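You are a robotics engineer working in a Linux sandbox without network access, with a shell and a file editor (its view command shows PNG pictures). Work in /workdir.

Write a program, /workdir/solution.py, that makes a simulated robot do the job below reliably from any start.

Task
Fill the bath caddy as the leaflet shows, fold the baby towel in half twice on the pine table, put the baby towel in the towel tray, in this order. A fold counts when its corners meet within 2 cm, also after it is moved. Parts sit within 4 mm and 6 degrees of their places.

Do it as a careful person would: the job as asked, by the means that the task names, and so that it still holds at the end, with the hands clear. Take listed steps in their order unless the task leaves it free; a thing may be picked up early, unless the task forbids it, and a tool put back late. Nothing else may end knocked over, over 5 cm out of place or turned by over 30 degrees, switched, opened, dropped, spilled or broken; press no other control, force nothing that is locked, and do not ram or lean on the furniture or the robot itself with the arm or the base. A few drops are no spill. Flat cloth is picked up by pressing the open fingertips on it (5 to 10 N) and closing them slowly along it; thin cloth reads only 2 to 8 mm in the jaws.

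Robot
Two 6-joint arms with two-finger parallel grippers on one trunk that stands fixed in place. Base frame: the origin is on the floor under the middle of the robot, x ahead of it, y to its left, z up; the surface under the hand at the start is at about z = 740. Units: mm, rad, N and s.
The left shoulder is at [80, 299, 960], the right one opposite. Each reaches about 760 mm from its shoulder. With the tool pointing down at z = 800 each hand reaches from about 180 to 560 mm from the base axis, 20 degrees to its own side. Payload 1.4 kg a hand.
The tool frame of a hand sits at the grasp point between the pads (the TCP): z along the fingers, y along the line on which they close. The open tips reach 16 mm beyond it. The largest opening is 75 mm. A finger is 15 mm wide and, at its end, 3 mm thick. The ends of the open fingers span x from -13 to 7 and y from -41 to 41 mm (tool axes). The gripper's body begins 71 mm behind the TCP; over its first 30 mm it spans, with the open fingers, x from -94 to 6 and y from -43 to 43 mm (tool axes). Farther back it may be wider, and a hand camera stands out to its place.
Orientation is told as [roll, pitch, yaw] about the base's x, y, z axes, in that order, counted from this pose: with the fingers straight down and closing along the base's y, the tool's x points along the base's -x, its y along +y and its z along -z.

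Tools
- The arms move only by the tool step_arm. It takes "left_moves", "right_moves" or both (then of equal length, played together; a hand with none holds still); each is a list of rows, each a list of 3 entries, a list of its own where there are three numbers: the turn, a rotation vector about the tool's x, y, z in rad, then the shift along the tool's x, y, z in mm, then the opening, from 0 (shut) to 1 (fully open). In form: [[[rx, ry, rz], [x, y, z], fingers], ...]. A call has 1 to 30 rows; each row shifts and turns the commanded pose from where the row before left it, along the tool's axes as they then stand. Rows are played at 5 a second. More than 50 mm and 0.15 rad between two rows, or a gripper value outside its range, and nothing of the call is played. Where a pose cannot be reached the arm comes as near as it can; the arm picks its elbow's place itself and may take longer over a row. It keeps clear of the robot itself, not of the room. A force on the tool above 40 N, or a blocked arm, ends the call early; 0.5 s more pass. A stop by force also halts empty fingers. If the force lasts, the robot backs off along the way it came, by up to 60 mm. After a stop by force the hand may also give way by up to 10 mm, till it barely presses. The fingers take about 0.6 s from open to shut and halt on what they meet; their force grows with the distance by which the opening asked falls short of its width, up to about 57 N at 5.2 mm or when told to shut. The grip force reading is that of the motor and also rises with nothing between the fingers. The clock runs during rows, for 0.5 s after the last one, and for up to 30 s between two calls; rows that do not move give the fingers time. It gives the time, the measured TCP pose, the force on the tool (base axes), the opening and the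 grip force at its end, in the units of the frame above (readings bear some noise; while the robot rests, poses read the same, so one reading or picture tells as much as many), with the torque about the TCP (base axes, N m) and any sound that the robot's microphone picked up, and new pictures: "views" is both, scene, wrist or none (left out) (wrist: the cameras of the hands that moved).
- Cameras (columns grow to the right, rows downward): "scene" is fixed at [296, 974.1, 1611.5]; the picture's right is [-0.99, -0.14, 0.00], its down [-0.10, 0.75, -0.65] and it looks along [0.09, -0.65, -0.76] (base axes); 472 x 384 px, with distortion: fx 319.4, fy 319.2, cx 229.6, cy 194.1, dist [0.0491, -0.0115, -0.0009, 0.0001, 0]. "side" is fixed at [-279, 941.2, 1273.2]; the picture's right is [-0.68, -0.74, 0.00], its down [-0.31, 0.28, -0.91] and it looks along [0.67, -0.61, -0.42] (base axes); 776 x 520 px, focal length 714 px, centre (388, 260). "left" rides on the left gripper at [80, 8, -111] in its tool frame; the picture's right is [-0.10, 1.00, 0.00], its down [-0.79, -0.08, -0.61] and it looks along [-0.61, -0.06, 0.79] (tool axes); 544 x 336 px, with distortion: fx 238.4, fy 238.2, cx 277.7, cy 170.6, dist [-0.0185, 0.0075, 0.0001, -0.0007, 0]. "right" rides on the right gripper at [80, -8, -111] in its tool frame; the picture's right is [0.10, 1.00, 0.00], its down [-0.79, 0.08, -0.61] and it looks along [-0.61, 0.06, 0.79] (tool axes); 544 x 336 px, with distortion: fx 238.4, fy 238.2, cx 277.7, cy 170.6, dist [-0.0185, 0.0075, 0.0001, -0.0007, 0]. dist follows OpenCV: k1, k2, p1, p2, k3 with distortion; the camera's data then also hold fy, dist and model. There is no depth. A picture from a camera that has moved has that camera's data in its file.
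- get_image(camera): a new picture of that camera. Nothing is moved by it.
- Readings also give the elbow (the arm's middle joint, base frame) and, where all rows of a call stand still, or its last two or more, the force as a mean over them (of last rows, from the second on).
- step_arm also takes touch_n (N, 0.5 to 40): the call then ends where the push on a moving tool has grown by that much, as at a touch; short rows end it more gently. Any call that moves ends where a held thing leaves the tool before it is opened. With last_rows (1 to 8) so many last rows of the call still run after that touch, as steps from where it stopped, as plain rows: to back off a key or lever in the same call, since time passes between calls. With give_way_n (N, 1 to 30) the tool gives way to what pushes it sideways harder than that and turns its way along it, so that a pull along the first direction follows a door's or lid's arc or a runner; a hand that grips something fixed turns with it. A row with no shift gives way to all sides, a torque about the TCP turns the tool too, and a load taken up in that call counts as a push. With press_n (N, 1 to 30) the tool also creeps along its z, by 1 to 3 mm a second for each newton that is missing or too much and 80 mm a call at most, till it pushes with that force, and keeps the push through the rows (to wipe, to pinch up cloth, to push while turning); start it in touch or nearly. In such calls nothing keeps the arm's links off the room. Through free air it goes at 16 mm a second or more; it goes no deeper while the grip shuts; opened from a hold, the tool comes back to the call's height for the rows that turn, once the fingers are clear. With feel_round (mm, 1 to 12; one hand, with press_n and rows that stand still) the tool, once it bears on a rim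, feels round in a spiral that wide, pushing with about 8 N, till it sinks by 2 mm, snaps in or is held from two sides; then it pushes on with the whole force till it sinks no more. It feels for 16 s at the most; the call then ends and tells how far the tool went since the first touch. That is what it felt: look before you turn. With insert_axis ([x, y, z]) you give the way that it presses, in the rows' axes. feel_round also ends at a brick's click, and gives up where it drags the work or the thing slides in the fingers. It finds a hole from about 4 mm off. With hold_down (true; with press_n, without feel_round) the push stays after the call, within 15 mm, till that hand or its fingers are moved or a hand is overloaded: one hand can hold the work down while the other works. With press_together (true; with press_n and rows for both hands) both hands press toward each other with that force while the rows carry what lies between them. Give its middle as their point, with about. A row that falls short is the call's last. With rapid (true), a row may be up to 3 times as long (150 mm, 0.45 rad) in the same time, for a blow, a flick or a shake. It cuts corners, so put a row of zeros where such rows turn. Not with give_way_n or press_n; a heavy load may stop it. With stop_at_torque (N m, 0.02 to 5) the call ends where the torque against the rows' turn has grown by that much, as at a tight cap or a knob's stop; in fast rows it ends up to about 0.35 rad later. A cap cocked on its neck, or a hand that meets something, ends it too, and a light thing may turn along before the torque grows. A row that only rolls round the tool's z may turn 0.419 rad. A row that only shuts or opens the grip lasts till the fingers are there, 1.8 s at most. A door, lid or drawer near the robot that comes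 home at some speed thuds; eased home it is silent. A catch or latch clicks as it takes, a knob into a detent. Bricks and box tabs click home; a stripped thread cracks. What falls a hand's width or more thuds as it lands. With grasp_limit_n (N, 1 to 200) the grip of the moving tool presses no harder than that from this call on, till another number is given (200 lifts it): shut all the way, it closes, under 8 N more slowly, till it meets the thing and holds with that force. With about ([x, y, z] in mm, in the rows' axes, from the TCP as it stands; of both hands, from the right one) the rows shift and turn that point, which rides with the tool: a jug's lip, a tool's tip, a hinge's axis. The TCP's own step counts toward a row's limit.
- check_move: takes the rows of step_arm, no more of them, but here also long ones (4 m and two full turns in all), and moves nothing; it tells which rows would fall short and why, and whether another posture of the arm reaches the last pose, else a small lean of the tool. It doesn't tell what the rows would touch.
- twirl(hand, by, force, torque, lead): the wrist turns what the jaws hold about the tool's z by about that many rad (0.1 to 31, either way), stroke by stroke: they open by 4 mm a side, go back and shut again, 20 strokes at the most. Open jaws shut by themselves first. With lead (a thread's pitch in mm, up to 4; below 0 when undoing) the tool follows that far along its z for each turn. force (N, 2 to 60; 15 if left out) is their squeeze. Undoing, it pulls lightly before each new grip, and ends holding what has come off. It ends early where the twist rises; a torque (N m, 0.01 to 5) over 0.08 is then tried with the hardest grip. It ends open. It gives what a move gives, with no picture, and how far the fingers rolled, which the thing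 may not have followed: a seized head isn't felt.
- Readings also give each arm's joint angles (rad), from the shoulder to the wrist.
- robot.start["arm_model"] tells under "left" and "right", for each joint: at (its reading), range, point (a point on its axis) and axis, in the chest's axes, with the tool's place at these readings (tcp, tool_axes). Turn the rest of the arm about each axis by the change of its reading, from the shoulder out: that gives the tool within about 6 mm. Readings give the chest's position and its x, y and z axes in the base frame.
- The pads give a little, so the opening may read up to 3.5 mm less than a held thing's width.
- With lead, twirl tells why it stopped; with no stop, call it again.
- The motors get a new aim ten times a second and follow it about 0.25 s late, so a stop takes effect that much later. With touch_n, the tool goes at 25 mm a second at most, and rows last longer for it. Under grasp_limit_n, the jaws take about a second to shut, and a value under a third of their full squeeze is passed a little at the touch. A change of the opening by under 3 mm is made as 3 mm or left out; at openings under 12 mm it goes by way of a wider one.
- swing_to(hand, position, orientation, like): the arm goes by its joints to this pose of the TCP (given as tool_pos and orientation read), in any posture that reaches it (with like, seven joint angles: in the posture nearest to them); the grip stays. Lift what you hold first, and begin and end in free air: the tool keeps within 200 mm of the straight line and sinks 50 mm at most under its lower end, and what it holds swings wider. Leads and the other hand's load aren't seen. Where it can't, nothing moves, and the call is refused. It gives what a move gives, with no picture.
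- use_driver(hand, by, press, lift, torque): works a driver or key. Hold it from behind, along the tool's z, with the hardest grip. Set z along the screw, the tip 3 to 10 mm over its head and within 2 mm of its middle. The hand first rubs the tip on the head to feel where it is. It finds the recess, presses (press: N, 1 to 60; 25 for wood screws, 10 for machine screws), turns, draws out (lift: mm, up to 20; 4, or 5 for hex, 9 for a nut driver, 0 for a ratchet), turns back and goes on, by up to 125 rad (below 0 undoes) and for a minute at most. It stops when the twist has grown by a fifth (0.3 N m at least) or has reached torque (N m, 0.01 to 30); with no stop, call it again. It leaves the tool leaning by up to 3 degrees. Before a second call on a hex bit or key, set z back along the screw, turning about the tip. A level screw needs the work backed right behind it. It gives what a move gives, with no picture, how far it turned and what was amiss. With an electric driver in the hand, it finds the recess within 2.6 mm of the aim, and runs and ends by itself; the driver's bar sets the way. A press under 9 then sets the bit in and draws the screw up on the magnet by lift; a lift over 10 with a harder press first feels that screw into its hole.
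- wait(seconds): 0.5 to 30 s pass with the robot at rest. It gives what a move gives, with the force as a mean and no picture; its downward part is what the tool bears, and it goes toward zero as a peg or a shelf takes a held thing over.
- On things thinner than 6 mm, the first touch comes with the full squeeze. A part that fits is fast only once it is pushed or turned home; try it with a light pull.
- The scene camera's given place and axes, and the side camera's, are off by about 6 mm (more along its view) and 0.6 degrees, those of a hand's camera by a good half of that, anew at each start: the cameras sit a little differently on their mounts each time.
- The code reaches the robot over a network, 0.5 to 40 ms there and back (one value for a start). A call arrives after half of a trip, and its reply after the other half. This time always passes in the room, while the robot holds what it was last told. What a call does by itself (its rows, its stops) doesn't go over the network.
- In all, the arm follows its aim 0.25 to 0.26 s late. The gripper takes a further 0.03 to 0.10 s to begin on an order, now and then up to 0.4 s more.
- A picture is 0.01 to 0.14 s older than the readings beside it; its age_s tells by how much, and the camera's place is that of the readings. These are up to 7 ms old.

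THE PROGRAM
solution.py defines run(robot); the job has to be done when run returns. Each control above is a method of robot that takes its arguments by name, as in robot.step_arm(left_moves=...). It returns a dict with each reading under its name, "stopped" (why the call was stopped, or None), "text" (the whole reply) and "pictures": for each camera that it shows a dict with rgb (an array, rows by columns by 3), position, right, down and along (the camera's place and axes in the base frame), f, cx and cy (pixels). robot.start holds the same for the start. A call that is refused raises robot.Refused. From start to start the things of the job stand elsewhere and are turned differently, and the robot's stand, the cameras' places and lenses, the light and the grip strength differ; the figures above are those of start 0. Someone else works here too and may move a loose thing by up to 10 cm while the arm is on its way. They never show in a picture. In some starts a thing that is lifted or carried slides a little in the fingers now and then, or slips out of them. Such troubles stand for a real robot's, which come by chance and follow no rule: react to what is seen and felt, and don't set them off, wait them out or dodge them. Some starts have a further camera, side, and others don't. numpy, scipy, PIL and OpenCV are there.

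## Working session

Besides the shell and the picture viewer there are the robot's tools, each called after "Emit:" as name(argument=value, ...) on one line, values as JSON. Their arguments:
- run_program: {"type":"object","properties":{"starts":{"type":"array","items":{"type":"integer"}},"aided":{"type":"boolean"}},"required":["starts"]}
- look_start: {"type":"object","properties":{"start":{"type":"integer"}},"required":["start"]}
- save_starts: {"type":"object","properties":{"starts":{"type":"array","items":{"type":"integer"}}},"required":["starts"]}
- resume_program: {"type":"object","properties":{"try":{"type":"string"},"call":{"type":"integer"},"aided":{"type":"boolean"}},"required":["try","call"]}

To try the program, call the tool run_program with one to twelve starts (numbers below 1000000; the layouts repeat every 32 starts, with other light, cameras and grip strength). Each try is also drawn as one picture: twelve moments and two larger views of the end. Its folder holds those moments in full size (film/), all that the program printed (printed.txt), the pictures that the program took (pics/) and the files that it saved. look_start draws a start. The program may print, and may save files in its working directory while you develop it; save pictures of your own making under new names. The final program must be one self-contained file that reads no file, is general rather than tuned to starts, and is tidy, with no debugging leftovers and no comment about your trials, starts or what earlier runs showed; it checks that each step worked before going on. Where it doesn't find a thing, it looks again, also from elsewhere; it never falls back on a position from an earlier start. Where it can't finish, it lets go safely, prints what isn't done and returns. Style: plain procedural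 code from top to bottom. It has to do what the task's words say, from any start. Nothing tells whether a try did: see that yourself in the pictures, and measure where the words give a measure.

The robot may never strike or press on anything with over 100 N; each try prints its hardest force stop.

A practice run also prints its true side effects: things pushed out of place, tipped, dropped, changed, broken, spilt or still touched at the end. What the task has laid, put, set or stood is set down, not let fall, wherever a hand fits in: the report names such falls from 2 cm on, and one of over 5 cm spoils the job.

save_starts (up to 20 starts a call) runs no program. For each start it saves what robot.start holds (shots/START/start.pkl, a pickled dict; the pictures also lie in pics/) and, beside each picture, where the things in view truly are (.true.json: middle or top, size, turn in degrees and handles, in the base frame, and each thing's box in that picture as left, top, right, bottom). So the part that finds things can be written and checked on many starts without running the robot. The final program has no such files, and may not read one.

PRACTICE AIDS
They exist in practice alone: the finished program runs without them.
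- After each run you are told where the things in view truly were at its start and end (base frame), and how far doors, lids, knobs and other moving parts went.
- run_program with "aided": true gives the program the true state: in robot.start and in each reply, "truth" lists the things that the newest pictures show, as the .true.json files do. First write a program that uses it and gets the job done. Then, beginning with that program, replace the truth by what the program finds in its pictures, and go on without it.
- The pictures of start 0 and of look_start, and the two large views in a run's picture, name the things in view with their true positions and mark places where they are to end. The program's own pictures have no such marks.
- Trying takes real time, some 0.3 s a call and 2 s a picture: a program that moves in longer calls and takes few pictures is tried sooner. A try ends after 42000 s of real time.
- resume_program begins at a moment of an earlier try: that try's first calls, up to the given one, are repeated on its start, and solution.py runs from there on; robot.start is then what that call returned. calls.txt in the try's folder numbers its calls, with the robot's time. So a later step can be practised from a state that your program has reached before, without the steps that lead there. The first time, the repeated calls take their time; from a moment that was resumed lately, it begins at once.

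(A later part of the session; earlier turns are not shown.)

```bash
cd /workdir && cat src/p0_head.py src/p1_arm.py src/p1b_solids.py; cat dev/build.sh
```

```text
"""Fill the bath caddy, fold the baby towel twice and lay it in the towel tray.

Both arms are first calibrated on the caddy with their hand cameras. After that every
thing is measured in a picture just before it is gripped, in the hand, and in its place.
Units are mm and rad, in the base frame.
"""
from itertools import product
from types import SimpleNamespace as Record

import cv2
import numpy as np
from scipy.optimize import least_squares
from scipy.spatial.transform import Rotation

TABLE = 740.0
UP = np.array([0.0, 0.0, 1.0])


class Trouble(Exception):
    """A step did not work out; the text says why."""


# ---------------------------------------------------------------- kinematics

DOWNWARD = np.diag([-1.0, 1.0, -1.0])
WRIST_TO_TCP = np.array([44.0, 0.0, 166.3])
FOREARM = np.hypot(60.0, 245.0)
JOINT_LOW = np.array([-1.9, -1.535, 0.035, -1.535, -1.535, -2.059])
JOINT_HIGH = np.array([1.9, 2.059, 3.054, 1.535, 1.535, 2.059])


def rot_x(a):
    c, s = np.cos(a), np.sin(a)
    return np.array([[1, 0, 0], [0, c, -s], [0, s, c]])


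def rot_y(a):
    c, s = np.cos(a), np.sin(a)
    return np.array([[c, 0, s], [0, 1, 0], [-s, 0, c]])


def rot_z(a):
    c, s = np.cos(a), np.sin(a)
    return np.array([[c, -s, 0], [s, c, 0], [0, 0, 1]])


def rot(vector):
    return cv2.Rodrigues(np.array(vector, float))[0]


def rot_vector(R):
    return Rotation.from_matrix(R).as_rotvec()


def unit(vector):
    return vector / np.linalg.norm(vector)


def wrap(a, period=2 * np.pi):
    return (a + period / 2) % period - period / 2


def yaw_of(R):
    return np.arctan2(R[1, 0], R[0, 0])


def compose(a, b):
    return a[0] + a[1] @ b[0], a[1] @ b[1]


def invert(pose):
    return -pose[1].T @ pose[0], pose[1].T


def placed(points, pose):
    return points @ pose[1].T + pose[0]


def tool_axes(yaw, lean=0.0):
    """Fingers closing level, across the direction yaw, with their tips leaning toward it."""
    return rot_z(yaw) @ rot_y(-lean) @ DOWNWARD


def shoulder(arm):
    return np.array([60.0, 300.0 * arm.side, 960.0]) + arm.shift


def as_drawn(arm):
    """The arm without its calibration, as its readings have it."""
    return Record(side=arm.side, shift=np.zeros(3), tilt=np.eye(3))


def heading(arm, point):
    return np.arctan2(point[1] - 300.0 * arm.side, point[0] - 60.0)


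def chain(arm, q):
    """The tool's pose, and a point on and the direction of each joint's axis."""
    base = arm.tilt @ rot_z(q[0])
    upper = base @ rot_y(q[1])
    fore = upper @ rot_y(q[2])
    hand = fore @ rot_y(q[3])
    R = hand @ rot_x(q[4]) @ rot_z(q[5])
    points = shoulder(arm) + np.cumsum(
        [np.zeros(3), base[:, 0] * 20, upper[:, 2] * 264, fore @ [-60, 0, 245], hand[:, 2] * 74, np.zeros(3)], 0)
    axes = np.array([base[:, 2], base[:, 1], base[:, 1], base[:, 1], hand[:, 0], R[:, 2]])
    return points[5] + R @ WRIST_TO_TCP, R, points, axes


def forward(arm, q):
    return chain(arm, q)[:2]


def inverse(arm, p, R):
    """Joint angles for a tool pose, or None beyond the arm's length."""
    w = (p - R @ WRIST_TO_TCP - shoulder(arm)) @ arm.tilt
    turn = np.arctan2(w[1], w[0])
    M = rot_z(-turn) @ arm.tilt.T @ R
    pitch = np.arctan2(M[0, 2], M[2, 2]) % (2 * np.pi)
    N = rot_y(-pitch) @ M
    u, v = np.hypot(w[0], w[1]) - 20 - 74 * np.sin(pitch), w[2] - 74 * np.cos(pitch)
    c = (u * u + v * v - 264 ** 2 - FOREARM ** 2) / (2 * 264 * FOREARM)
    if abs(c) > 1:
        return None
    bend = np.arccos(c)
    q1 = np.arctan2(u, v) - np.arctan2(FOREARM * np.sin(bend), 264 + FOREARM * np.cos(bend))
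    q2 = bend + np.arctan2(60, 245)
    return np.array([turn, q1, q2, pitch - q1 - q2, np.arctan2(-N[1, 2], N[2, 2]), np.arctan2(-N[0, 1], N[0, 0])])


def motors_for(arm, p, R):
    """Motor angles that bring the calibrated tool to a pose, or None."""
    q = inverse(arm, np.asarray(p, float), R)
    return None if q is None else q - arm.offsets


def slack(q):
    """How far a posture is from the ends of the joints and from the stretched elbow."""
    if q is None:
        return -1.0
    return min((q - JOINT_LOW).min(), (JOINT_HIGH - q).min(), (q[2] - 0.42) / 2)


def elbow_bend(arm, q):
    """The elbow's angle, less what a forward shift of the shoulder takes of it. Under about 1, the tool strays from its readings."""
    return 0.24 + np.arccos(min(np.cos(q[2] - 0.24) + max(arm.shift[0], 0) / 129, 1))


def reaches(arm, p, R, margin=0.04):
    return slack(motors_for(arm, p, R)) > margin


# -------------------------------------------------------------------- motion
# A joint sticks until its command leads it by a certain angle. That lead is added
# to the commands, and trimmed from the readings wherever the arm stops in free air.

GEAR_PLAY = np.array([0.35, 0.06, 0.025, 0.06, 0.1, 0.12])
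PLAY_ENDS = np.array([0.008, 0.04, 0.03, 0.03, 0.03, 0.03])
RUN_IN = np.array([[0.006, 0.008, 0.012, 0.012, 0.008, 0.01], [0.006, 0.026, 0.012, 0.012, 0.008, 0.01]])
ROW_UNITS = np.repeat([np.radians(0.01), 0.1], 3)


def read_pose(reply, hand):
    R = Rotation.from_euler("xyz", reply[hand + "_orientation"]).as_matrix() @ DOWNWARD
    return np.array(reply[hand + "_tool_pos"], float), R


def take_readings(arm, reply):
    q = inverse(as_drawn(arm), *read_pose(reply, arm.hand))
    arm.q = arm.q if q is None else q
    arm.width = reply[arm.hand + "_gripper_width"]


def new_arm(robot, hand):
    arm = Record(robot=robot, hand=hand, side=1 if hand == "left" else -1, grip=1.0, q=None,
                 offsets=np.zeros(6), shift=np.zeros(3), tilt=np.eye(3), trim=np.zeros((2, 6)), remainder=np.zeros(6))
    take_readings(arm, robot.start)
    arm.command = arm.q.copy()
    p, R = read_pose(robot.start, hand)
    view = view_of(robot.start["pictures"][hand])
    arm.mount = arm.given_mount = (R.T @ (view.p - p), R.T @ view.R)
    return arm


def gear_angles(arm):
    """The motor angles less the play that the motors' pull takes up."""
    return arm.q - GEAR_PLAY * np.clip(arm.command - arm.q, -PLAY_ENDS, PLAY_ENDS)


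def tool_pose(arm):
    return forward(arm, gear_angles(arm) + arm.offsets)


def leads(arm, q):
    """The leads at which the joints begin to turn backward (row 0) and forward (row 1)."""
    reach = np.linalg.norm((chain(arm, q)[2][4] - shoulder(arm))[:2])
    band = np.array([6.5, 6 + 0.048 * reach, 16.5, 18, 16, 13]) * 1e-3
    middle = np.array([0, -4, 0, -1, 0, 0]) * 1e-3
    return np.array([middle - band, middle + band]) + arm.trim


def row_between(arm, a, b, grip):
    """The row from one joint command to another; what its rounding loses is carried over."""
    (pa, Ra), (pb, Rb) = forward(arm, a), forward(arm, b)
    wanted = np.r_[rot_vector(Ra.T @ Rb), Ra.T @ (pb - pa)] + arm.remainder
    row = np.round(wanted / ROW_UNITS) * ROW_UNITS
    arm.remainder = wanted - row
    return [row[:3].tolist(), row[3:].tolist(), float(grip)]


def row_size(arm, a, b):
    """The way between two joint commands, as a share of the longest row."""
    (pa, Ra), (pb, Rb) = forward(arm, a), forward(arm, b)
    return max(np.linalg.norm(pb - pa) / 45, np.linalg.norm(rot_vector(Ra.T @ Rb)) / 0.135)


def regain_command(arm, reply):
    """Where the arm stopped or fell short, the command is unknown: set it to the pose that the arm has."""
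    arm.command, arm.remainder = arm.q.copy(), np.zeros(6)
    try:
        take_readings(arm, arm.robot.swing_to(hand=arm.hand, position=reply[arm.hand + "_tool_pos"], like=reply[arm.hand + "_joint angles"],
                                              orientation=reply[arm.hand + "_orientation"]))
    except arm.robot.Refused:
        pass


def play(tracks, **options):
    """Send joint commands. A track is (arm, commands, openings); all are equally long."""
    arms = [track[0] for track in tracks]
    rows, sent = [], [[arm.command for arm in arms]]
    for k in range(len(tracks[0][1])):
        starts, goals = sent[-1], [np.clip(track[1][k], JOINT_LOW + 0.002, JOINT_HIGH - 0.002) for track in tracks]
        parts = 1
        while any(row_size(arm, a + (b - a) * n / parts, a + (b - a) * (n + 1) / parts) > 1
                  for arm, a, b in zip(arms, starts, goals) for n in range(parts)):
            parts += 1
        for n in range(parts):
            sent.append([a + (b - a) * (n + 1) / parts for a, b in zip(starts, goals)])
            rows.append([row_between(arm, a, b, track[2][k]) for arm, a, b, track in zip(arms, sent[-2], sent[-1], tracks)])
    for first in range(0, len(rows), 30):
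        last = min(first + 30, len(rows))
        reply = arms[0].robot.step_arm(**{arm.hand + "_moves": [row[i] for row in rows[first:last]]
                                          for i, arm in enumerate(arms)}, **options)
        for i, arm in enumerate(arms):
            take_readings(arm, reply)
            arm.command, arm.grip = sent[last][i], rows[last - 1][i][2]
        if reply["stopped"]:
            for arm in arms:
                regain_command(arm, reply)
            raise Trouble(str(reply["stopped"]))
    return reply


def with_leads(arm, postures):
    """Commands that make the joints follow a list of postures, and each joint's last run in one direction."""
    lead, at, run, commands = arm.command - arm.q, arm.q.copy(), np.zeros(6), []
    for q in postures:
        step = np.where(np.abs(q - at) > 0.0012, q - at, 0)
        backward, onward = leads(arm, q)
        lead = np.where(step > 0, onward, np.where(step < 0, backward, lead))
        run = np.where(run * step < 0, step, run + step)
        at = at + step
        commands.append(at + lead)
    return commands, run


def follow(*tracks, rest=1, learn=0.15, settle=0, **options):
    """Run (arm, postures) tracks together and come to rest; learn is 0 where the tool may touch something.
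    Settling rows hardly move, and even out the scatter of the last step."""
    plans = [(arm, *with_leads(arm, postures)) for arm, postures in tracks]
    ends = [0.0005 * (k % 2) for k in range(1, settle + 1)] + [0] * rest
    reply = play([(arm, commands + [commands[-1] + end * np.sign(run) for end in ends], [arm.grip] * (len(commands) + len(ends)))
                  for arm, commands, run in plans], **options)
    for (arm, postures), (_, _, run) in zip(tracks, plans):
        for j in np.flatnonzero(np.abs(run) > 0.003):
            arm.trim[int(run[j] > 0), j] += learn * np.clip(postures[-1][j] - arm.q[j], -0.02, 0.02)
        arm.trim = arm.trim.clip(-0.03, 0.03)
        if learn and np.abs(postures[-1] - arm.q).max() > 0.05:
            regain_command(arm, reply)
            arm.trim[:] = 0
    return reply


def line(arm, start, end, step, about=np.zeros(3), count=None):
    """Postures on the straight way between two tool poses; about is the tool's point that goes straight."""
    (pa, Ra), (pb, Rb) = start, end
    a, b = pa + Ra @ about, np.asarray(pb, float) + Rb @ about
    turn = rot_vector(Ra.T @ Rb)
    count = count or int(max(np.linalg.norm(b - a) / step, np.linalg.norm(turn) / (step * 0.004))) + 1
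    postures = []
    for k in range(1, count + 1):
        R = Ra @ rot(turn * k / count)
        postures.append(motors_for(arm, a + (b - a) * k / count - R @ about, R))
    if min(slack(q) for q in postures) < -0.03:
        raise Trouble("a pose is out of reach")
    return postures


def run_in(arm, p, R, back, rows=4):
    """Postures that come to a pose from p + back so that every joint ends turning one known way."""
    goal, start = motors_for(arm, p, R), motors_for(arm, p + back, R)
    if goal is None or start is None:
        raise Trouble("a pose is out of reach")
    way = np.where(goal - start < -0.002, -1, 1)
    span = way * np.maximum(np.abs(goal - start), np.where(way > 0, RUN_IN[1], RUN_IN[0]))
    return [goal - span * k / rows for k in (rows, *range(rows, -1, -1))]


def move(arm, p, R, back=None, within=2.0, tries=4, step=30.0, about=np.zeros(3)):
    """Go straight to a pose. With back, arrive from that offset, again and again till the tool's
    point about is within so many mm. Gives the error left."""
    p = np.asarray(p, float)
    if back is None:
        follow((arm, line(arm, tool_pose(arm), (p, R), step, about)))
    for attempt in range(0 if back is None else tries):
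        way = line(arm, tool_pose(arm), (p + back, R), step, about)[:-1]
        follow((arm, way + run_in(arm, p, R, back)), learn=0.6 / (1 + 0.4 * attempt), settle=4)
        error = miss(arm, p, R, about)
        if np.linalg.norm(error - 0.6 * back * (error @ back) / (back @ back)) < within:
            break
        if attempt and np.linalg.norm(error) > 9:
            raise Trouble("the hand did not get to its goal")
    return miss(arm, p, R, about)


def miss(arm, p, R, about=np.zeros(3)):
    """The way from where the tool's point about is to where a pose puts it."""
    at, axes = tool_pose(arm)
    return p - at + (R - axes) @ about


def sink(arm, p, R, about, depth):
    """From a pose that was reached from above, go on down step by step till the tool bears on something.
    Gives the way from that pose to where the tool's point about met it, or to the end."""
    before = motors_for(arm, p, R)
    lead, ways = arm.command - before, [-miss(arm, p, R, about)]
    drops = np.unique(np.minimum(np.cumsum([0, 3, 3, 3, 3] + [4] * 20), depth))
    for k in range(1, len(drops)):
        q = line(arm, (p, R), (p - drops[k] * UP, R), 0, count=1)[0]
        play([(arm, [q + lead + end * np.sign(q - before) for end in (0, 0.0005, 0, 0)], [arm.grip] * 4)])
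        ways.append(-miss(arm, p, R, about))
        if k > 2 and ways[k - 2][2] - ways[k][2] < 0.45 * (drops[k] - drops[k - 2]):
            return np.r_[ways[k - 1][:2], ways[k][2]]
        before = q
    return ways[-1]


def joint_line(start, goal, step=0.09):
    count = int(np.abs(goal - start).max() / step) + 1
    return [start + (goal - start) * (k + 1) / count for k in range(count)]


def swing(arm, goal):
    """Go by the joints to a posture."""
    follow((arm, joint_line(arm.q, goal)), rest=3, learn=0.15)


def set_fingers(arm, opening, rows=1, **options):
    """Go to an opening in mm, evenly over so many rows."""
    grips = np.linspace(min(arm.grip, max(arm.width, opening) / 75), opening / 75, rows + 1)[1:].clip(0, 1)
    return play([(arm, [arm.command] * (rows + 1), [*grips, grips[-1]])], **options)


# -------------------------------------------------------------------- solids
# A solid is a rounded box: the x and y of its middle, its half length and width,
# its corner radius, its foot and its top.

def gather(bodies):
    """The solids of (pose, solids) pairs as arrays."""
    rows = [(p + R @ [x, y, (foot + top) / 2], R, (length, width, (top - foot) / 2), radius)
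            for (p, R), solids in bodies for x, y, length, width, radius, foot, top in solids]
    return Record(**dict(zip(("middles", "axes", "halves", "radii"), map(np.array, zip(*rows)))))


def clearance(spheres, solids):
    """The least gap between any sphere and any solid."""
    over = np.abs((spheres[None, :, :3] - solids.middles[:, None]) @ solids.axes) - solids.halves[:, None]
    x, y, z = over[..., 0] + solids.radii[:, None], over[..., 1] + solids.radii[:, None], over[..., 2]
    side = np.hypot(x.clip(0), y.clip(0)) + np.minimum(np.maximum(x, y), 0) - solids.radii[:, None]
    return (np.hypot(side.clip(0), z.clip(0)) + np.minimum(np.maximum(side, z), 0) - spheres[:, 3]).min()


def screened(eye, points, solids):
    """Which points a solid hides from an eye."""
    if solids is None:
        return np.zeros(len(points), bool)
    start, way = (eye - solids.middles)[:, None] @ solids.axes, (points - eye) @ solids.axes + 1e-9
    a, b = (-solids.halves[:, None] - start) / way, (solids.halves[:, None] - start) / way
    enter, leave = np.minimum(a, b).max(2), np.maximum(a, b).min(2)
    return ((enter < leave) & (enter < 1) & (enter > 0)).any(0)
#!/bin/bash
# build.sh [tail files...] : concatenates src parts and dev tails into solution.py
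cd /workdir; cat src/p*.py "$@" > solution.py; python3 -c "import ast;ast.parse(open('/workdir/solution.py').read())"; cat src/p*.py > dev/lib.py
```

```bash
cd /workdir && cat src/p2_cam.py src/p3_see.py
```

```text
# ------------------------------------------------------------------- cameras

def view_of(picture):
    u, _, vt = np.linalg.svd(np.array([picture["right"], picture["down"], picture["along"]], float).T)
    return Record(rgb=np.ascontiguousarray(picture["rgb"]), p=np.array(picture["position"], float), R=u @ vt,
                  focal=np.array([picture["f"], picture.get("fy", picture["f"])], float),
                  centre=np.array([picture["cx"], picture["cy"]], float),
                  dist=np.array(picture.get("dist", np.zeros(5)), float),
                  hidden=np.zeros(picture["rgb"].shape[:2], bool))


def project(view, points, pose=None):
    """Pixels of points; those behind or far beside the camera land far outside the picture."""
    p, R = pose or (view.p, view.R)
    local = (np.reshape(points, (-1, 3)) - p) @ R
    depth = np.maximum(local[:, 2], 1.0)
    x, y = local[:, 0] / depth, local[:, 1] / depth
    k1, k2, p1, p2 = view.dist[:4]
    r2 = np.minimum(x * x + y * y, 2.5)
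    k = 1 + k1 * r2 + k2 * r2 * r2
    xy = np.c_[x * (k + 2 * p1 * y.clip(-2, 2) + 2 * p2 * x.clip(-2, 2)) + p2 * r2,
               y * (k + 2 * p1 * y.clip(-2, 2) + 2 * p2 * x.clip(-2, 2)) + p1 * r2]
    return xy.clip(-30, 30) * view.focal + view.centre


def on_level(view, pixels, z):
    """Where the rays through pixels meet the height z."""
    K = np.array([[view.focal[0], 0, view.centre[0]], [0, view.focal[1], view.centre[1]], [0, 0, 1]])
    xy = cv2.undistortPoints(np.reshape(pixels, (-1, 1, 2)).astype(float), K, view.dist)[:, 0]
    rays = np.c_[xy, np.ones(len(xy))] @ view.R.T
    return view.p + rays * ((z - view.p[2]) / np.minimum(rays[:, 2], -0.02))[:, None]


def sample(image, pixels):
    """Values of a float image between its pixels."""
    grid = np.reshape(pixels, (len(pixels), -1, 2)).astype(np.float32)
    values = cv2.remap(image, grid[..., 0], grid[..., 1], cv2.INTER_LINEAR, borderMode=cv2.BORDER_REPLICATE)
    return values.reshape(np.shape(pixels)[:-1] + image.shape[2:])


def in_sight(view, pixels, border=3):
    height, width = view.hidden.shape
    col, row = np.moveaxis(np.asarray(pixels), -1, 0)
    inside = (col >= border) & (col < width - border) & (row >= border) & (row < height - border)
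    return inside & ~view.hidden[row.clip(0, height - 1).astype(int), col.clip(0, width - 1).astype(int)]


def from_above(view, image, centre, size, z, scale):
    """The image as a map of the level z (rows along y, columns along x), and where that is in sight."""
    x, y = np.meshgrid(*(centre[k] + (np.arange(int(size[k] / scale)) - (int(size[k] / scale) - 1) / 2) * scale for k in (0, 1)))
    pixels = project(view, np.stack([x, y, np.full_like(x, z)], -1)).reshape(*x.shape, 2)
    return sample(image, pixels), in_sight(view, pixels, 1)


def gripper_mask(rgb):
    """The pixels of the black gripper, which reaches into the picture from below."""
    soft = cv2.GaussianBlur(rgb, (5, 5), 0).astype(np.float32)
    light, spread = soft.max(2), soft.max(2) - soft.min(2)
    limit = 0.42 * np.percentile(light[:len(light) // 2], 70)
    dark = cv2.morphologyEx(((light < limit) & (spread < 0.45 * limit)).astype(np.uint8), cv2.MORPH_OPEN, np.ones((3, 3)))
    labels = cv2.connectedComponents(dark)[1]
    counts = np.bincount(labels[-30:, labels.shape[1] // 3:-labels.shape[1] // 3].ravel(), minlength=2)
    return cv2.dilate((labels == counts[1:].argmax() + 1).astype(np.uint8), np.ones((7, 7))) > 0


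def look(arm):
    """A new picture of the hand's camera, with its calibrated pose."""
    take_readings(arm, arm.robot.wait(seconds=0.5))
    view = view_of(arm.robot.get_image(camera=arm.hand)["pictures"][arm.hand])
    view.angles, view.tool = gear_angles(arm), tool_pose(arm)
    view.p, view.R = view.tool[0] + view.tool[1] @ arm.mount[0], view.tool[1] @ arm.mount[1]
    view.hidden = gripper_mask(view.rgb)
    return balance(view)


def shifted(pose, change):
    """A pose moved by change: a shift, and a turn in mrad about its own origin."""
    return pose[0] + change[:3], rot(np.multiply(change[3:6], 1e-3)) @ pose[1]


def robust_step(J, residuals, scale, prior, prior_offset, worth=1.0):
    """The Gauss-Newton step under a Cauchy loss, and its information matrix."""
    step = np.zeros(J.shape[1])
    for _ in range(6):
        weights = worth / (1 + ((residuals + J @ step) / scale) ** 2) / scale ** 2
        information = J.T @ (J * weights[:, None])
        step = -np.linalg.solve(information + prior, J.T @ (weights * residuals) + prior @ prior_offset)
    return step, information


def strongest(profiles, offsets):
    """The place and height of each profile's peak; the height is 0 where it lies at an end."""
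    best = profiles.argmax(1)
    k, i = best.clip(1, len(offsets) - 2), np.arange(len(best))
    a, b, c = profiles[i, k - 1], profiles[i, k], profiles[i, k + 1]
    place = offsets[k] + (offsets[1] - offsets[0]) * np.clip((a - c) / (2 * (a - 2 * b + c) - 1e-6), -1, 1)
    return place, np.where(best == k, b, 0)


# ----------------------------------------------------------------- the caddy
# Its frame: the middle of its foot, x toward the small holes, y toward the bottles' row.

CADDY_HOLES = [(-101, 40, 21), (-45, 40, 19.5), (11, 40, 18), (67, 40, 16), (116, 37, 7.25), (116, -35, 8.25)]


def caddy_edges():
    """Points on the caddy's upper edges, the way to their bright side, and the walls that must face away."""
    points, bright, wall = [], [], []
    for x, y, radius in CADDY_HOLES:
        for a in np.linspace(0, 2 * np.pi, 24 if radius > 10 else 14, endpoint=False):
            points.append([x + radius * np.cos(a), y + radius * np.sin(a), 40])
            bright.append([np.cos(a), np.sin(a), 0])
            wall.append(0)
    for a, b, z, toward, low in [((-133, 71), (133, 71), 40, (0, -1), 0), ((133, -71), (133, 71), 40, (-1, 0), 0),
                                 ((-133, 9), (-133, 71), 40, (1, 0), 0), ((99, -71), (133, -71), 40, (0, 1), 0),
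                                 ((-123, 9), (91, 9), 40, (0, 1), 0), ((99, -71), (99, 9), 40, (1, 0), 0),
                                 ((-133, -70.5), (91, -70.5), 33, (0, 1), 1), ((-132.7, -70), (-132.7, -3), 33, (1, 0), 1)]:
        for t in np.linspace(0.06, 0.94, int(np.hypot(*np.subtract(a, b)) / 6.5)):
            points.append([*np.add(np.multiply(a, 1 - t), np.multiply(b, t)), z])
            bright.append([*toward, 0])
            wall.append(low)
    return np.array(points, float), np.array(bright, float), np.array(wall, bool)


CADDY_EDGES = caddy_edges()


def fit_caddy(view, pose, spread, searches, screens=None):
    """Fit the caddy's edges from a guess of its pose, whose six errors are about spread (mm, mrad).
    Gives the pose, the share of the edges in sight that agree, their number and the fit's information."""
    points, bright, low_wall = CADDY_EDGES
    image = cv2.GaussianBlur(view.rgb.min(2).astype(np.float32), (0, 0), 0.7)
    prior = np.diag(np.r_[1 / np.square(spread), 6.0])
    change = np.zeros(7)
    for search in searches:
        p, R = shifted(pose, change)
        world, toward = points @ R.T + p, bright @ R.T
        pixels = project(view, world)
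        along = project(view, world + 0.2 * np.cross(toward, R[:, 2])) - pixels
        along /= np.linalg.norm(along, axis=1)[:, None] + 1e-9
        normal = np.c_[-along[:, 1], along[:, 0]]
        normal *= np.sign(((project(view, world + 0.2 * toward) - pixels) * normal).sum(1))[:, None]
        offsets = np.arange(-search - 1, search + 1.01, 0.25)
        spots = pixels[:, None] + offsets[:, None] * normal[:, None]
        profiles = sum(sample(image, spots + k * along[:, None]) for k in (-1, 0, 1)) / 3
        found, contrast = strongest(profiles[:, 8:] - profiles[:, :-8], offsets[4:-4])
        seen = in_sight(view, pixels, 5) & ~screened(view.p, world, screens) & (~low_wall | (((view.p - world) * toward).sum(1) > 0))
        good = seen & (contrast > 12)
        if good.sum() < 25:
            return pose, 0.0, 0, np.zeros((6, 6))
        columns = [((project(view, points[good] @ Rk.T + pk) - pixels[good]) * normal[good]).sum(1) / 0.05
                   for pk, Rk in (shifted(pose, change + 0.05 * e) for e in np.eye(7)[:6])]
        J = np.column_stack(columns + [np.ones(good.sum())])
        step, information = robust_step(J, change[6] - found[good], max(search / 4, 0.4), prior, change)
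        residuals = change[6] - found[good] + J @ step
        change += step
    information = information[:6, :6] - np.outer(information[:6, 6], information[6, :6]) / (information[6, 6] + 6)
    agree = int((np.abs(residuals) < 0.7).sum())
    return shifted(pose, change), agree / seen.sum(), agree, information


def caddy_candidates(view, centre, size, yaws):
    """Poses at which a map of the picture looks like the caddy's top, best first."""
    white = cv2.GaussianBlur(view.rgb.min(2).astype(np.float32), (0, 0), 0.8)
    chart, seen = from_above(view, white, centre, size, TABLE + 40, 3.0)
    if seen.sum() < 2000:
        return []
    chart = np.where(seen, np.maximum(chart, 0.8 * np.median(chart[seen])), np.median(chart[seen])).astype(np.float32)
    found = []
    for yaw in yaws:
        def corners(points):
            return np.int32((np.array(points) @ rot_z(yaw)[:2, :2].T / 3 + 55) * 16)
        template = np.zeros((111, 111), np.float32)
        cv2.fillPoly(template, [corners([(-133, 71), (133, 71), (133, -71), (-133, -71)])], 0.6, shift=4)
        cv2.fillPoly(template, [corners([(-133, 71), (133, 71), (133, -71), (99, -71), (99, 9), (-133, 9)])], 1, shift=4)
        for x, y, radius in CADDY_HOLES:
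            cv2.circle(template, corners([(x, y)])[0].tolist(), int(radius * 16 / 3), 0, -1, shift=4)
        _, score, _, (col, row) = cv2.minMaxLoc(cv2.matchTemplate(chart, cv2.GaussianBlur(template, (0, 0), 1), cv2.TM_CCOEFF_NORMED))
        xy = centre[:2] + (np.array([col, row]) + 55 - (np.array(chart.shape[::-1]) - 1) / 2) * 3
        found.append((score, (np.r_[xy, TABLE], rot_z(yaw))))
    return [pose for score, pose in sorted(found, key=lambda item: -item[0]) if score > 0.3]


def search_caddy(view, centre, size, yaws, spread):
    """The best fit of the caddy within a part of the table, or None."""
    fits = [fit_caddy(view, pose, spread, (12, 9, 6, 6, 4, 3, 2, 2)) for pose in caddy_candidates(view, centre, size, yaws)[:5]]
    fits = [fit for fit in fits if fit[1] > 0.6 and fit[2] > 110]
    return max(fits, key=lambda fit: fit[2]) if fits else None


# --------------------------------------------------------------- calibration

def solve_calibration(arm, shots, caddy, caddy_spread):
    """Set the joint offsets, the shoulder's shift and tilt and the camera's mount that best explain the
    caddy's fits in shots. Gives the caddy's pose."""
    drawn = as_drawn(arm)
    working = [inverse(drawn, shoulder(drawn) + [x, 0, -150], tool_axes(0, 0.1)) for x in (300, 400)]
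    spreads = np.r_[15, 15, 15, 80, 50, 50, [25] * 3, 7, 11, [3.5] * 3, [6.5] * 3, caddy_spread]
    usual = np.r_[np.zeros(10), -8, np.zeros(9)]

    def adopt(x):
        arm.offsets, arm.shift, arm.tilt = x[:6] * 1e-3, x[6:9], rot(np.r_[x[9:11], 0] * 1e-3)
        arm.mount = shifted(arm.given_mount, x[11:17])
        return shifted(caddy, [x[17], x[18], 0, 0, 0, x[19]])

    def residuals(x):
        p, R = adopt(x)
        out = [(x - usual) / spreads] + [(forward(arm, q + arm.offsets)[0] - forward(drawn, q)[0]) / 7 for q in working]
        for view, seen, weight in shots:
            camera = compose(forward(arm, view.angles + arm.offsets), arm.mount)
            seen_p, seen_R = compose(camera, compose(invert((view.p, view.R)), seen))
            out.append(weight @ np.r_[seen_p - p, 1e3 * rot_vector(seen_R @ R.T)])
        return np.concatenate(out)

    return adopt(least_squares(residuals, np.zeros(20), loss="soft_l1", f_scale=2.0).x)


def calibration_postures(arm, caddy, count):
    """Postures, as unlike each other as can be, from which the hand's camera sees the caddy."""
    random, found = np.random.default_rng(0), []
    nearest = max(230, np.linalg.norm((caddy[0] - shoulder(arm))[:2]) - 400)
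    for _ in range(3000):
        turn = heading(arm, caddy[0])
        R = rot_z(turn) @ rot_y(-random.uniform(-0.1, 0.9)) @ rot_x(random.uniform(-0.35, 0.35)) @ tool_axes(random.uniform(-1.3, 1.3))
        p = caddy[0] + 30 * UP - R @ (random.uniform(nearest, nearest + 180) * np.array([-0.3, 0, 0.95]) + arm.mount[0])
        q = motors_for(arm, p, R)
        camera = p + R @ arm.mount[0]
        if (slack(q) > 0.08 and 1.2 < q[2] < 2.3 and min(p[2], camera[2] - 20) > 925 and 230 < p[0] < caddy[0][0] + 30
                and camera[0] > 190 and (p[1] > 150 if arm.side > 0 else p[1] < 260)):
            found.append(q)
    chosen = [arm.q]
    while found and len(chosen) <= count:
        gaps = np.linalg.norm((np.array(found)[:, None] - chosen) * [2, 1.5, 1, 1, 1.5, 0.6], axis=2).min(1)
        chosen.append(found.pop(gaps.argmax()))
    ordered = [chosen.pop(0)]
    while chosen:
        ordered.append(chosen.pop(int(np.argmin([np.abs(q - ordered[-1]).max() for q in chosen]))))
    return ordered[1:]


def calibrate(arm, caddy, caddy_spread, count):
    """Calibrate the arm from several pictures of the caddy. Gives the caddy's pose."""
    shots, guess = [], caddy
    for q in calibration_postures(arm, caddy, count + 4):
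        swing(arm, q)
        view = look(arm)
        fit = fit_caddy(view, guess, [10, 10, 10, 30, 30, 30], (10, 6, 4, 2, 2)) if len(shots) > 1 else None
        if fit is None or fit[1] < 0.7 or fit[2] < 110:
            fit = search_caddy(view, guess[0], (560, 560), yaw_of(guess[1]) + np.radians([-8, -4, 0, 4, 8]), [30, 30, 25, 90, 90, 90])
        if fit is not None:
            doubt = np.linalg.inv(fit[3] + 1e-6 * np.eye(6)) + np.diag(np.square([0.5, 0.5, 0.4, 1.5, 1.5, 1.5]))
            shots.append((view, fit[0], np.linalg.cholesky(np.linalg.inv(doubt)).T))
            guess = solve_calibration(arm, shots, caddy, caddy_spread)
        if len(shots) == count:
            break
    if len(shots) < 3:
        raise Trouble("the " + arm.hand + " hand's camera did not see the caddy well enough")
    return guess


def find_caddy(arm):
    """Look for the caddy from above, from one place after another."""
    for x, y in [(400, 350), (450, 250), (450, 480), (330, 350), (500, 350)]:
        swing(arm, motors_for(arm, [x, y, 1000], tool_axes(0, 0.1 + max(x - 420, 0) * 0.003)))
        fit = search_caddy(look(arm), np.array([500, y]), (760, 860), np.radians(np.arange(0, 360, 6)), [30, 30, 25, 90, 90, 90])
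        if fit is not None:
            return np.r_[fit[0][0][:2], TABLE], rot_z(yaw_of(fit[0][1]))
    raise Trouble("the caddy was not found")


# ------------------------------------------------------------ seeing things
# A thing is a list of convex parts, each with its corner points and its colours.

WOOD = np.float32([0.8, 0.675, 0.49])
HUES = {"yellow": (49, 9, 0.62), "orange": (21, 9, 0.66), "red": (0, 9, 0.52), "pink": (341, 11, 0.34),
        "lilac": (295, 50, 0.14), "blue": (216, 11, 0.42), "sky": (196, 14, 0.25), "teal": (165, 28, 0.24),
        "green": (108, 24, 0.42), "purple": (267, 22, 0.17), "beech": (32, 7, 0.47), "pine": (35, 9, 0.24)}


def ramp(values, middle, width):
    return np.clip((values - middle) / width + 0.5, 0, 1)


def balance(view):
    """Give the view its picture with the light and the colour cast taken out, judged by the table's wood."""
    soft = cv2.GaussianBlur(view.rgb.astype(np.float32), (0, 0), 0.6) / 255
    hue, saturation, value = cv2.split(cv2.cvtColor(soft, cv2.COLOR_RGB2HSV))
    wood = (hue > 22) & (hue < 48) & (saturation > 0.25) & (saturation < 0.62) & (value > 0.25) & ~view.hidden
    if (wood & (value < 0.97)).sum() > 1500:
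        wood &= value < 0.97
    wood &= value > 0.8 * np.percentile(value[wood], 60) if wood.sum() > 500 else False
    view.image = soft * (WOOD / np.median(soft[wood], 0) if wood.any() else 1)
    view.hsv, view.maps = cv2.split(cv2.cvtColor(view.image, cv2.COLOR_RGB2HSV)), {}
    return view


def colour_map(view, colours, roughly=False):
    """How much each pixel has the first of some colours; the others count half."""
    if (colours, roughly) not in view.maps:
        hue, saturation, value = view.hsv
        if " " in colours:
            first, other = colours.split(" ", 1)
            chart = np.maximum(colour_map(view, first, roughly), 0.5 * colour_map(view, other))
        elif colours == "white":
            chart = ramp(-saturation, -0.28 if roughly else -0.2, 0.1) * ramp(value, 0.42, 0.15)
        else:
            middle, width, least = np.multiply(HUES[colours], (1, 1, 0.55)) + (0, 20, 0) if roughly else HUES[colours]
            chart = ramp(-np.abs(wrap(hue - middle, 360)), -width, 6) * ramp(saturation, least, 0.12) * ramp(value, 0.14, 0.08)
        view.maps[colours, roughly] = chart.astype(np.float32)
    return view.maps[colours, roughly]


def turned(*rings, sides=28):
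    """The corner points of a turned shape with these (height, radius) rings."""
    angles = np.linspace(0, 2 * np.pi, sides, endpoint=False)
    return np.array([[r * np.cos(a), r * np.sin(a), z] for z, r in rings for a in angles]) * [1.003, 1.003, 1]


def oval(centre, radii):
    angles = np.linspace(-np.pi / 2, np.pi / 2, 11)
    return turned(*zip(np.sin(angles), np.cos(angles)), sides=20) * 1.005 * np.array(radii) + centre


def block(length, width, *rings):
    """The corner points of a box with these (height, corner radius, inset) rings."""
    return np.array([[np.sign(np.cos(a)) * (length / 2 - r) + (r - inset) * np.cos(a),
                      np.sign(np.sin(a)) * (width / 2 - r) + (r - inset) * np.sin(a), z]
                     for z, r, inset in rings
                     for a in (np.arange(4)[:, None] * np.pi / 2 + np.linspace(0.01, np.pi / 2 - 0.01, 5)).ravel()])


def plate(length, width, height):
    return np.array([[x * length / 2, y * width / 2, z] for x in (-1, 1) for y in (-1, 1) for z in (0, height)])


def facing(view, parts, pose):
    """The parts, a plate as those of its faces that are not seen from behind or so slantwise that they shine."""
    points, colours = parts[0]
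    if len(points) > 8:
        return parts
    eye = placed(view.p, invert(pose))
    faces = [points[list(face)] for face in ((1, 5, 7, 3), (0, 2, 6, 4), (0, 1, 3, 2), (4, 6, 7, 5), (0, 4, 5, 1), (2, 3, 7, 6))]
    return [(face, colours) for face in faces if unit(face.mean(0) - points.mean(0)) @ unit(eye - face.mean(0)) > 0.13]


def hulls(view, parts, pose):
    """For each part, the corner points that bound it in the picture, and their pixels."""
    found = []
    for points, _ in parts:
        local = (placed(points, pose) - view.p) @ view.R
        order = cv2.convexHull(np.float32(local[:, :2] / np.maximum(local[:, 2:], 1)), returnPoints=False)[:, 0]
        found.append((points[order], project(view, placed(points[order], pose))))
    return found


def silhouette(view, parts, pose, grow=0):
    mask = np.zeros(view.hidden.shape, np.uint8)
    for _, pixels in hulls(view, parts, pose):
        cv2.fillPoly(mask, [np.int32(pixels * 4)], 1, shift=2)
    return cv2.dilate(mask, np.ones((2 * grow + 1, 2 * grow + 1))) > 0


def outline(view, parts, pose, screens):
    """For each part, points along the edges that it shows, their pixels, the way out of it and its colours."""
    parts = facing(view, parts, pose)
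    rims = hulls(view, parts, pose)
    depths = [np.linalg.norm(placed(points.mean(0), pose) - view.p) for points, _ in parts]
    edges = []
    for k, (points, pixels) in enumerate(rims):
        points, pixels = np.vstack([points, points[:1]]), np.vstack([pixels, pixels[:1]])
        run = np.r_[0, np.cumsum(np.linalg.norm(np.diff(pixels, axis=0), axis=1) + 1e-6)]
        at = np.linspace(0, run[-1], int(np.clip(run[-1] / 2.5, 12, 160)), endpoint=False)
        points, before, after = (np.column_stack([np.interp(at + lead, run, axis, period=run[-1]) for axis in points.T])
                                 for lead in (0, -0.7, 0.7))
        pixels = project(view, placed(points, pose))
        along = project(view, placed(after, pose)) - project(view, placed(before, pose))
        outward = along[:, ::-1] * [1, -1] / (np.linalg.norm(along, axis=1)[:, None] + 1e-9)
        keep = in_sight(view, pixels, 4) & ~screened(view.p, placed(points, pose), screens)
        for j, (_, other) in enumerate(rims):
            if j != k and (depths[j] < depths[k] or parts[j][1] == parts[k][1]):
                keep &= np.array([cv2.pointPolygonTest(np.float32(other), spot, True) < -0.8 for spot in pixels.tolist()])
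        edges.append((points[keep], pixels[keep], outward[keep], parts[k][1]))
    return edges


def find_edges(view, colours, pixels, outward, search):
    """How far out from each pixel the picture shows the edge of a part, and how sure that is (0 to 1)."""
    offsets = np.arange(-search - 3, search + 3.01, 0.5)
    spots = pixels[:, None] + offsets[:, None] * outward[:, None]
    along = outward[:, None, ::-1] * [1, -1]
    profiles = sum(sample(view.image, spots + k * along) for k in (-1, 0, 1)) / 3
    change = np.linalg.norm(profiles[:, 7:-3] - profiles[:, 3:-7], axis=2)
    colour = np.array([sample(colour_map(view, colours), spots), 0.5 * sample(colour_map(view, colours, True), spots)])
    fitting = 0.15 + np.clip(np.maximum(colour[..., :-10], 0.8 * colour[..., 3:-7]) - colour[..., 10:], 0, 0.85).max(0)
    worth = np.minimum(change / 0.12, 1) * fitting
    peak = np.zeros(change.shape, bool)
    peak[:, 1:-1] = (change[:, 1:-1] >= change[:, :-2]) & (change[:, 1:-1] > change[:, 2:])
    k = (peak * worth * (1 + change) * (1 - 0.3 * np.abs(offsets[5:-5]) / search)).argmax(1).clip(1, change.shape[1] - 2)
    i = np.arange(len(k))
    a, b, c = change[i, k - 1], change[i, k], change[i, k + 1]
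    return offsets[5 + k] + 0.25 * np.clip((a - c) / (a - 2 * b + c - 1e-6), -1, 1), (peak * worth)[i, k]


def freedom(pose, shifts, turns, frame=None):
    """The ways in which a pose may be wrong: so many mm along and mrad about the axes of a frame."""
    origin, axes = frame or (pose[0], np.eye(3))
    ways = [np.r_[axis * size, 0, 0, 0] for axis, size in zip(axes.T, shifts)]
    return np.array(ways + [size * np.r_[np.cross(axis, pose[0] - origin) * 1e-3, axis] for axis, size in zip(axes.T, turns)]).T


def fit_outline(views, parts, pose, ways, screens, searches=(8, 5, 3, 2, 2), sheen=0.1):
    """Fit a thing's outline from a guess of its pose; sheen is by how many pixels its sides may seem to give way.
    Gives the pose, the share of the outline in sight that the pictures bear out, and the number of points in sight."""
    change = np.zeros(8)
    for search in searches:
        at = shifted(pose, ways @ change[:6])
        rows, gaps, weights, plain = [], [], [], []
        for view in views:
            for points, pixels, outward, colours in outline(view, parts, at, screens):
                if len(points):
                    found, sure = find_edges(view, colours, pixels, outward, search)
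                    moves = [((project(view, placed(points, shifted(at, 0.05 * e))) - pixels) * outward).sum(1) / 0.05 for e in np.eye(6)]
                    rows.append(np.c_[np.column_stack(moves) @ ways, np.full(len(sure), 0.3), sheen * outward[:, 0] ** 2])
                    gaps.append(rows[-1][:, 6:] @ change[6:] - found)
                    weights.append(sure)
                    plain.append(np.full(len(sure), 0.3 if colours == "beech" else 1))
        if sum(map(len, gaps)) < 12:
            return pose, 0.0, 0
        J, gaps, weights = np.vstack(rows), np.concatenate(gaps), np.concatenate(weights)
        step = robust_step(J, gaps, max(search / 3.5, 0.55), np.eye(8), change, weights / 2)[0]
        change += step
    agree = (np.abs(gaps + J @ step) < 1.1) * np.minimum(weights / 0.4, 1)
    return shifted(pose, ways @ change[:6]), np.average(agree, weights=np.concatenate(plain)), len(agree)
```

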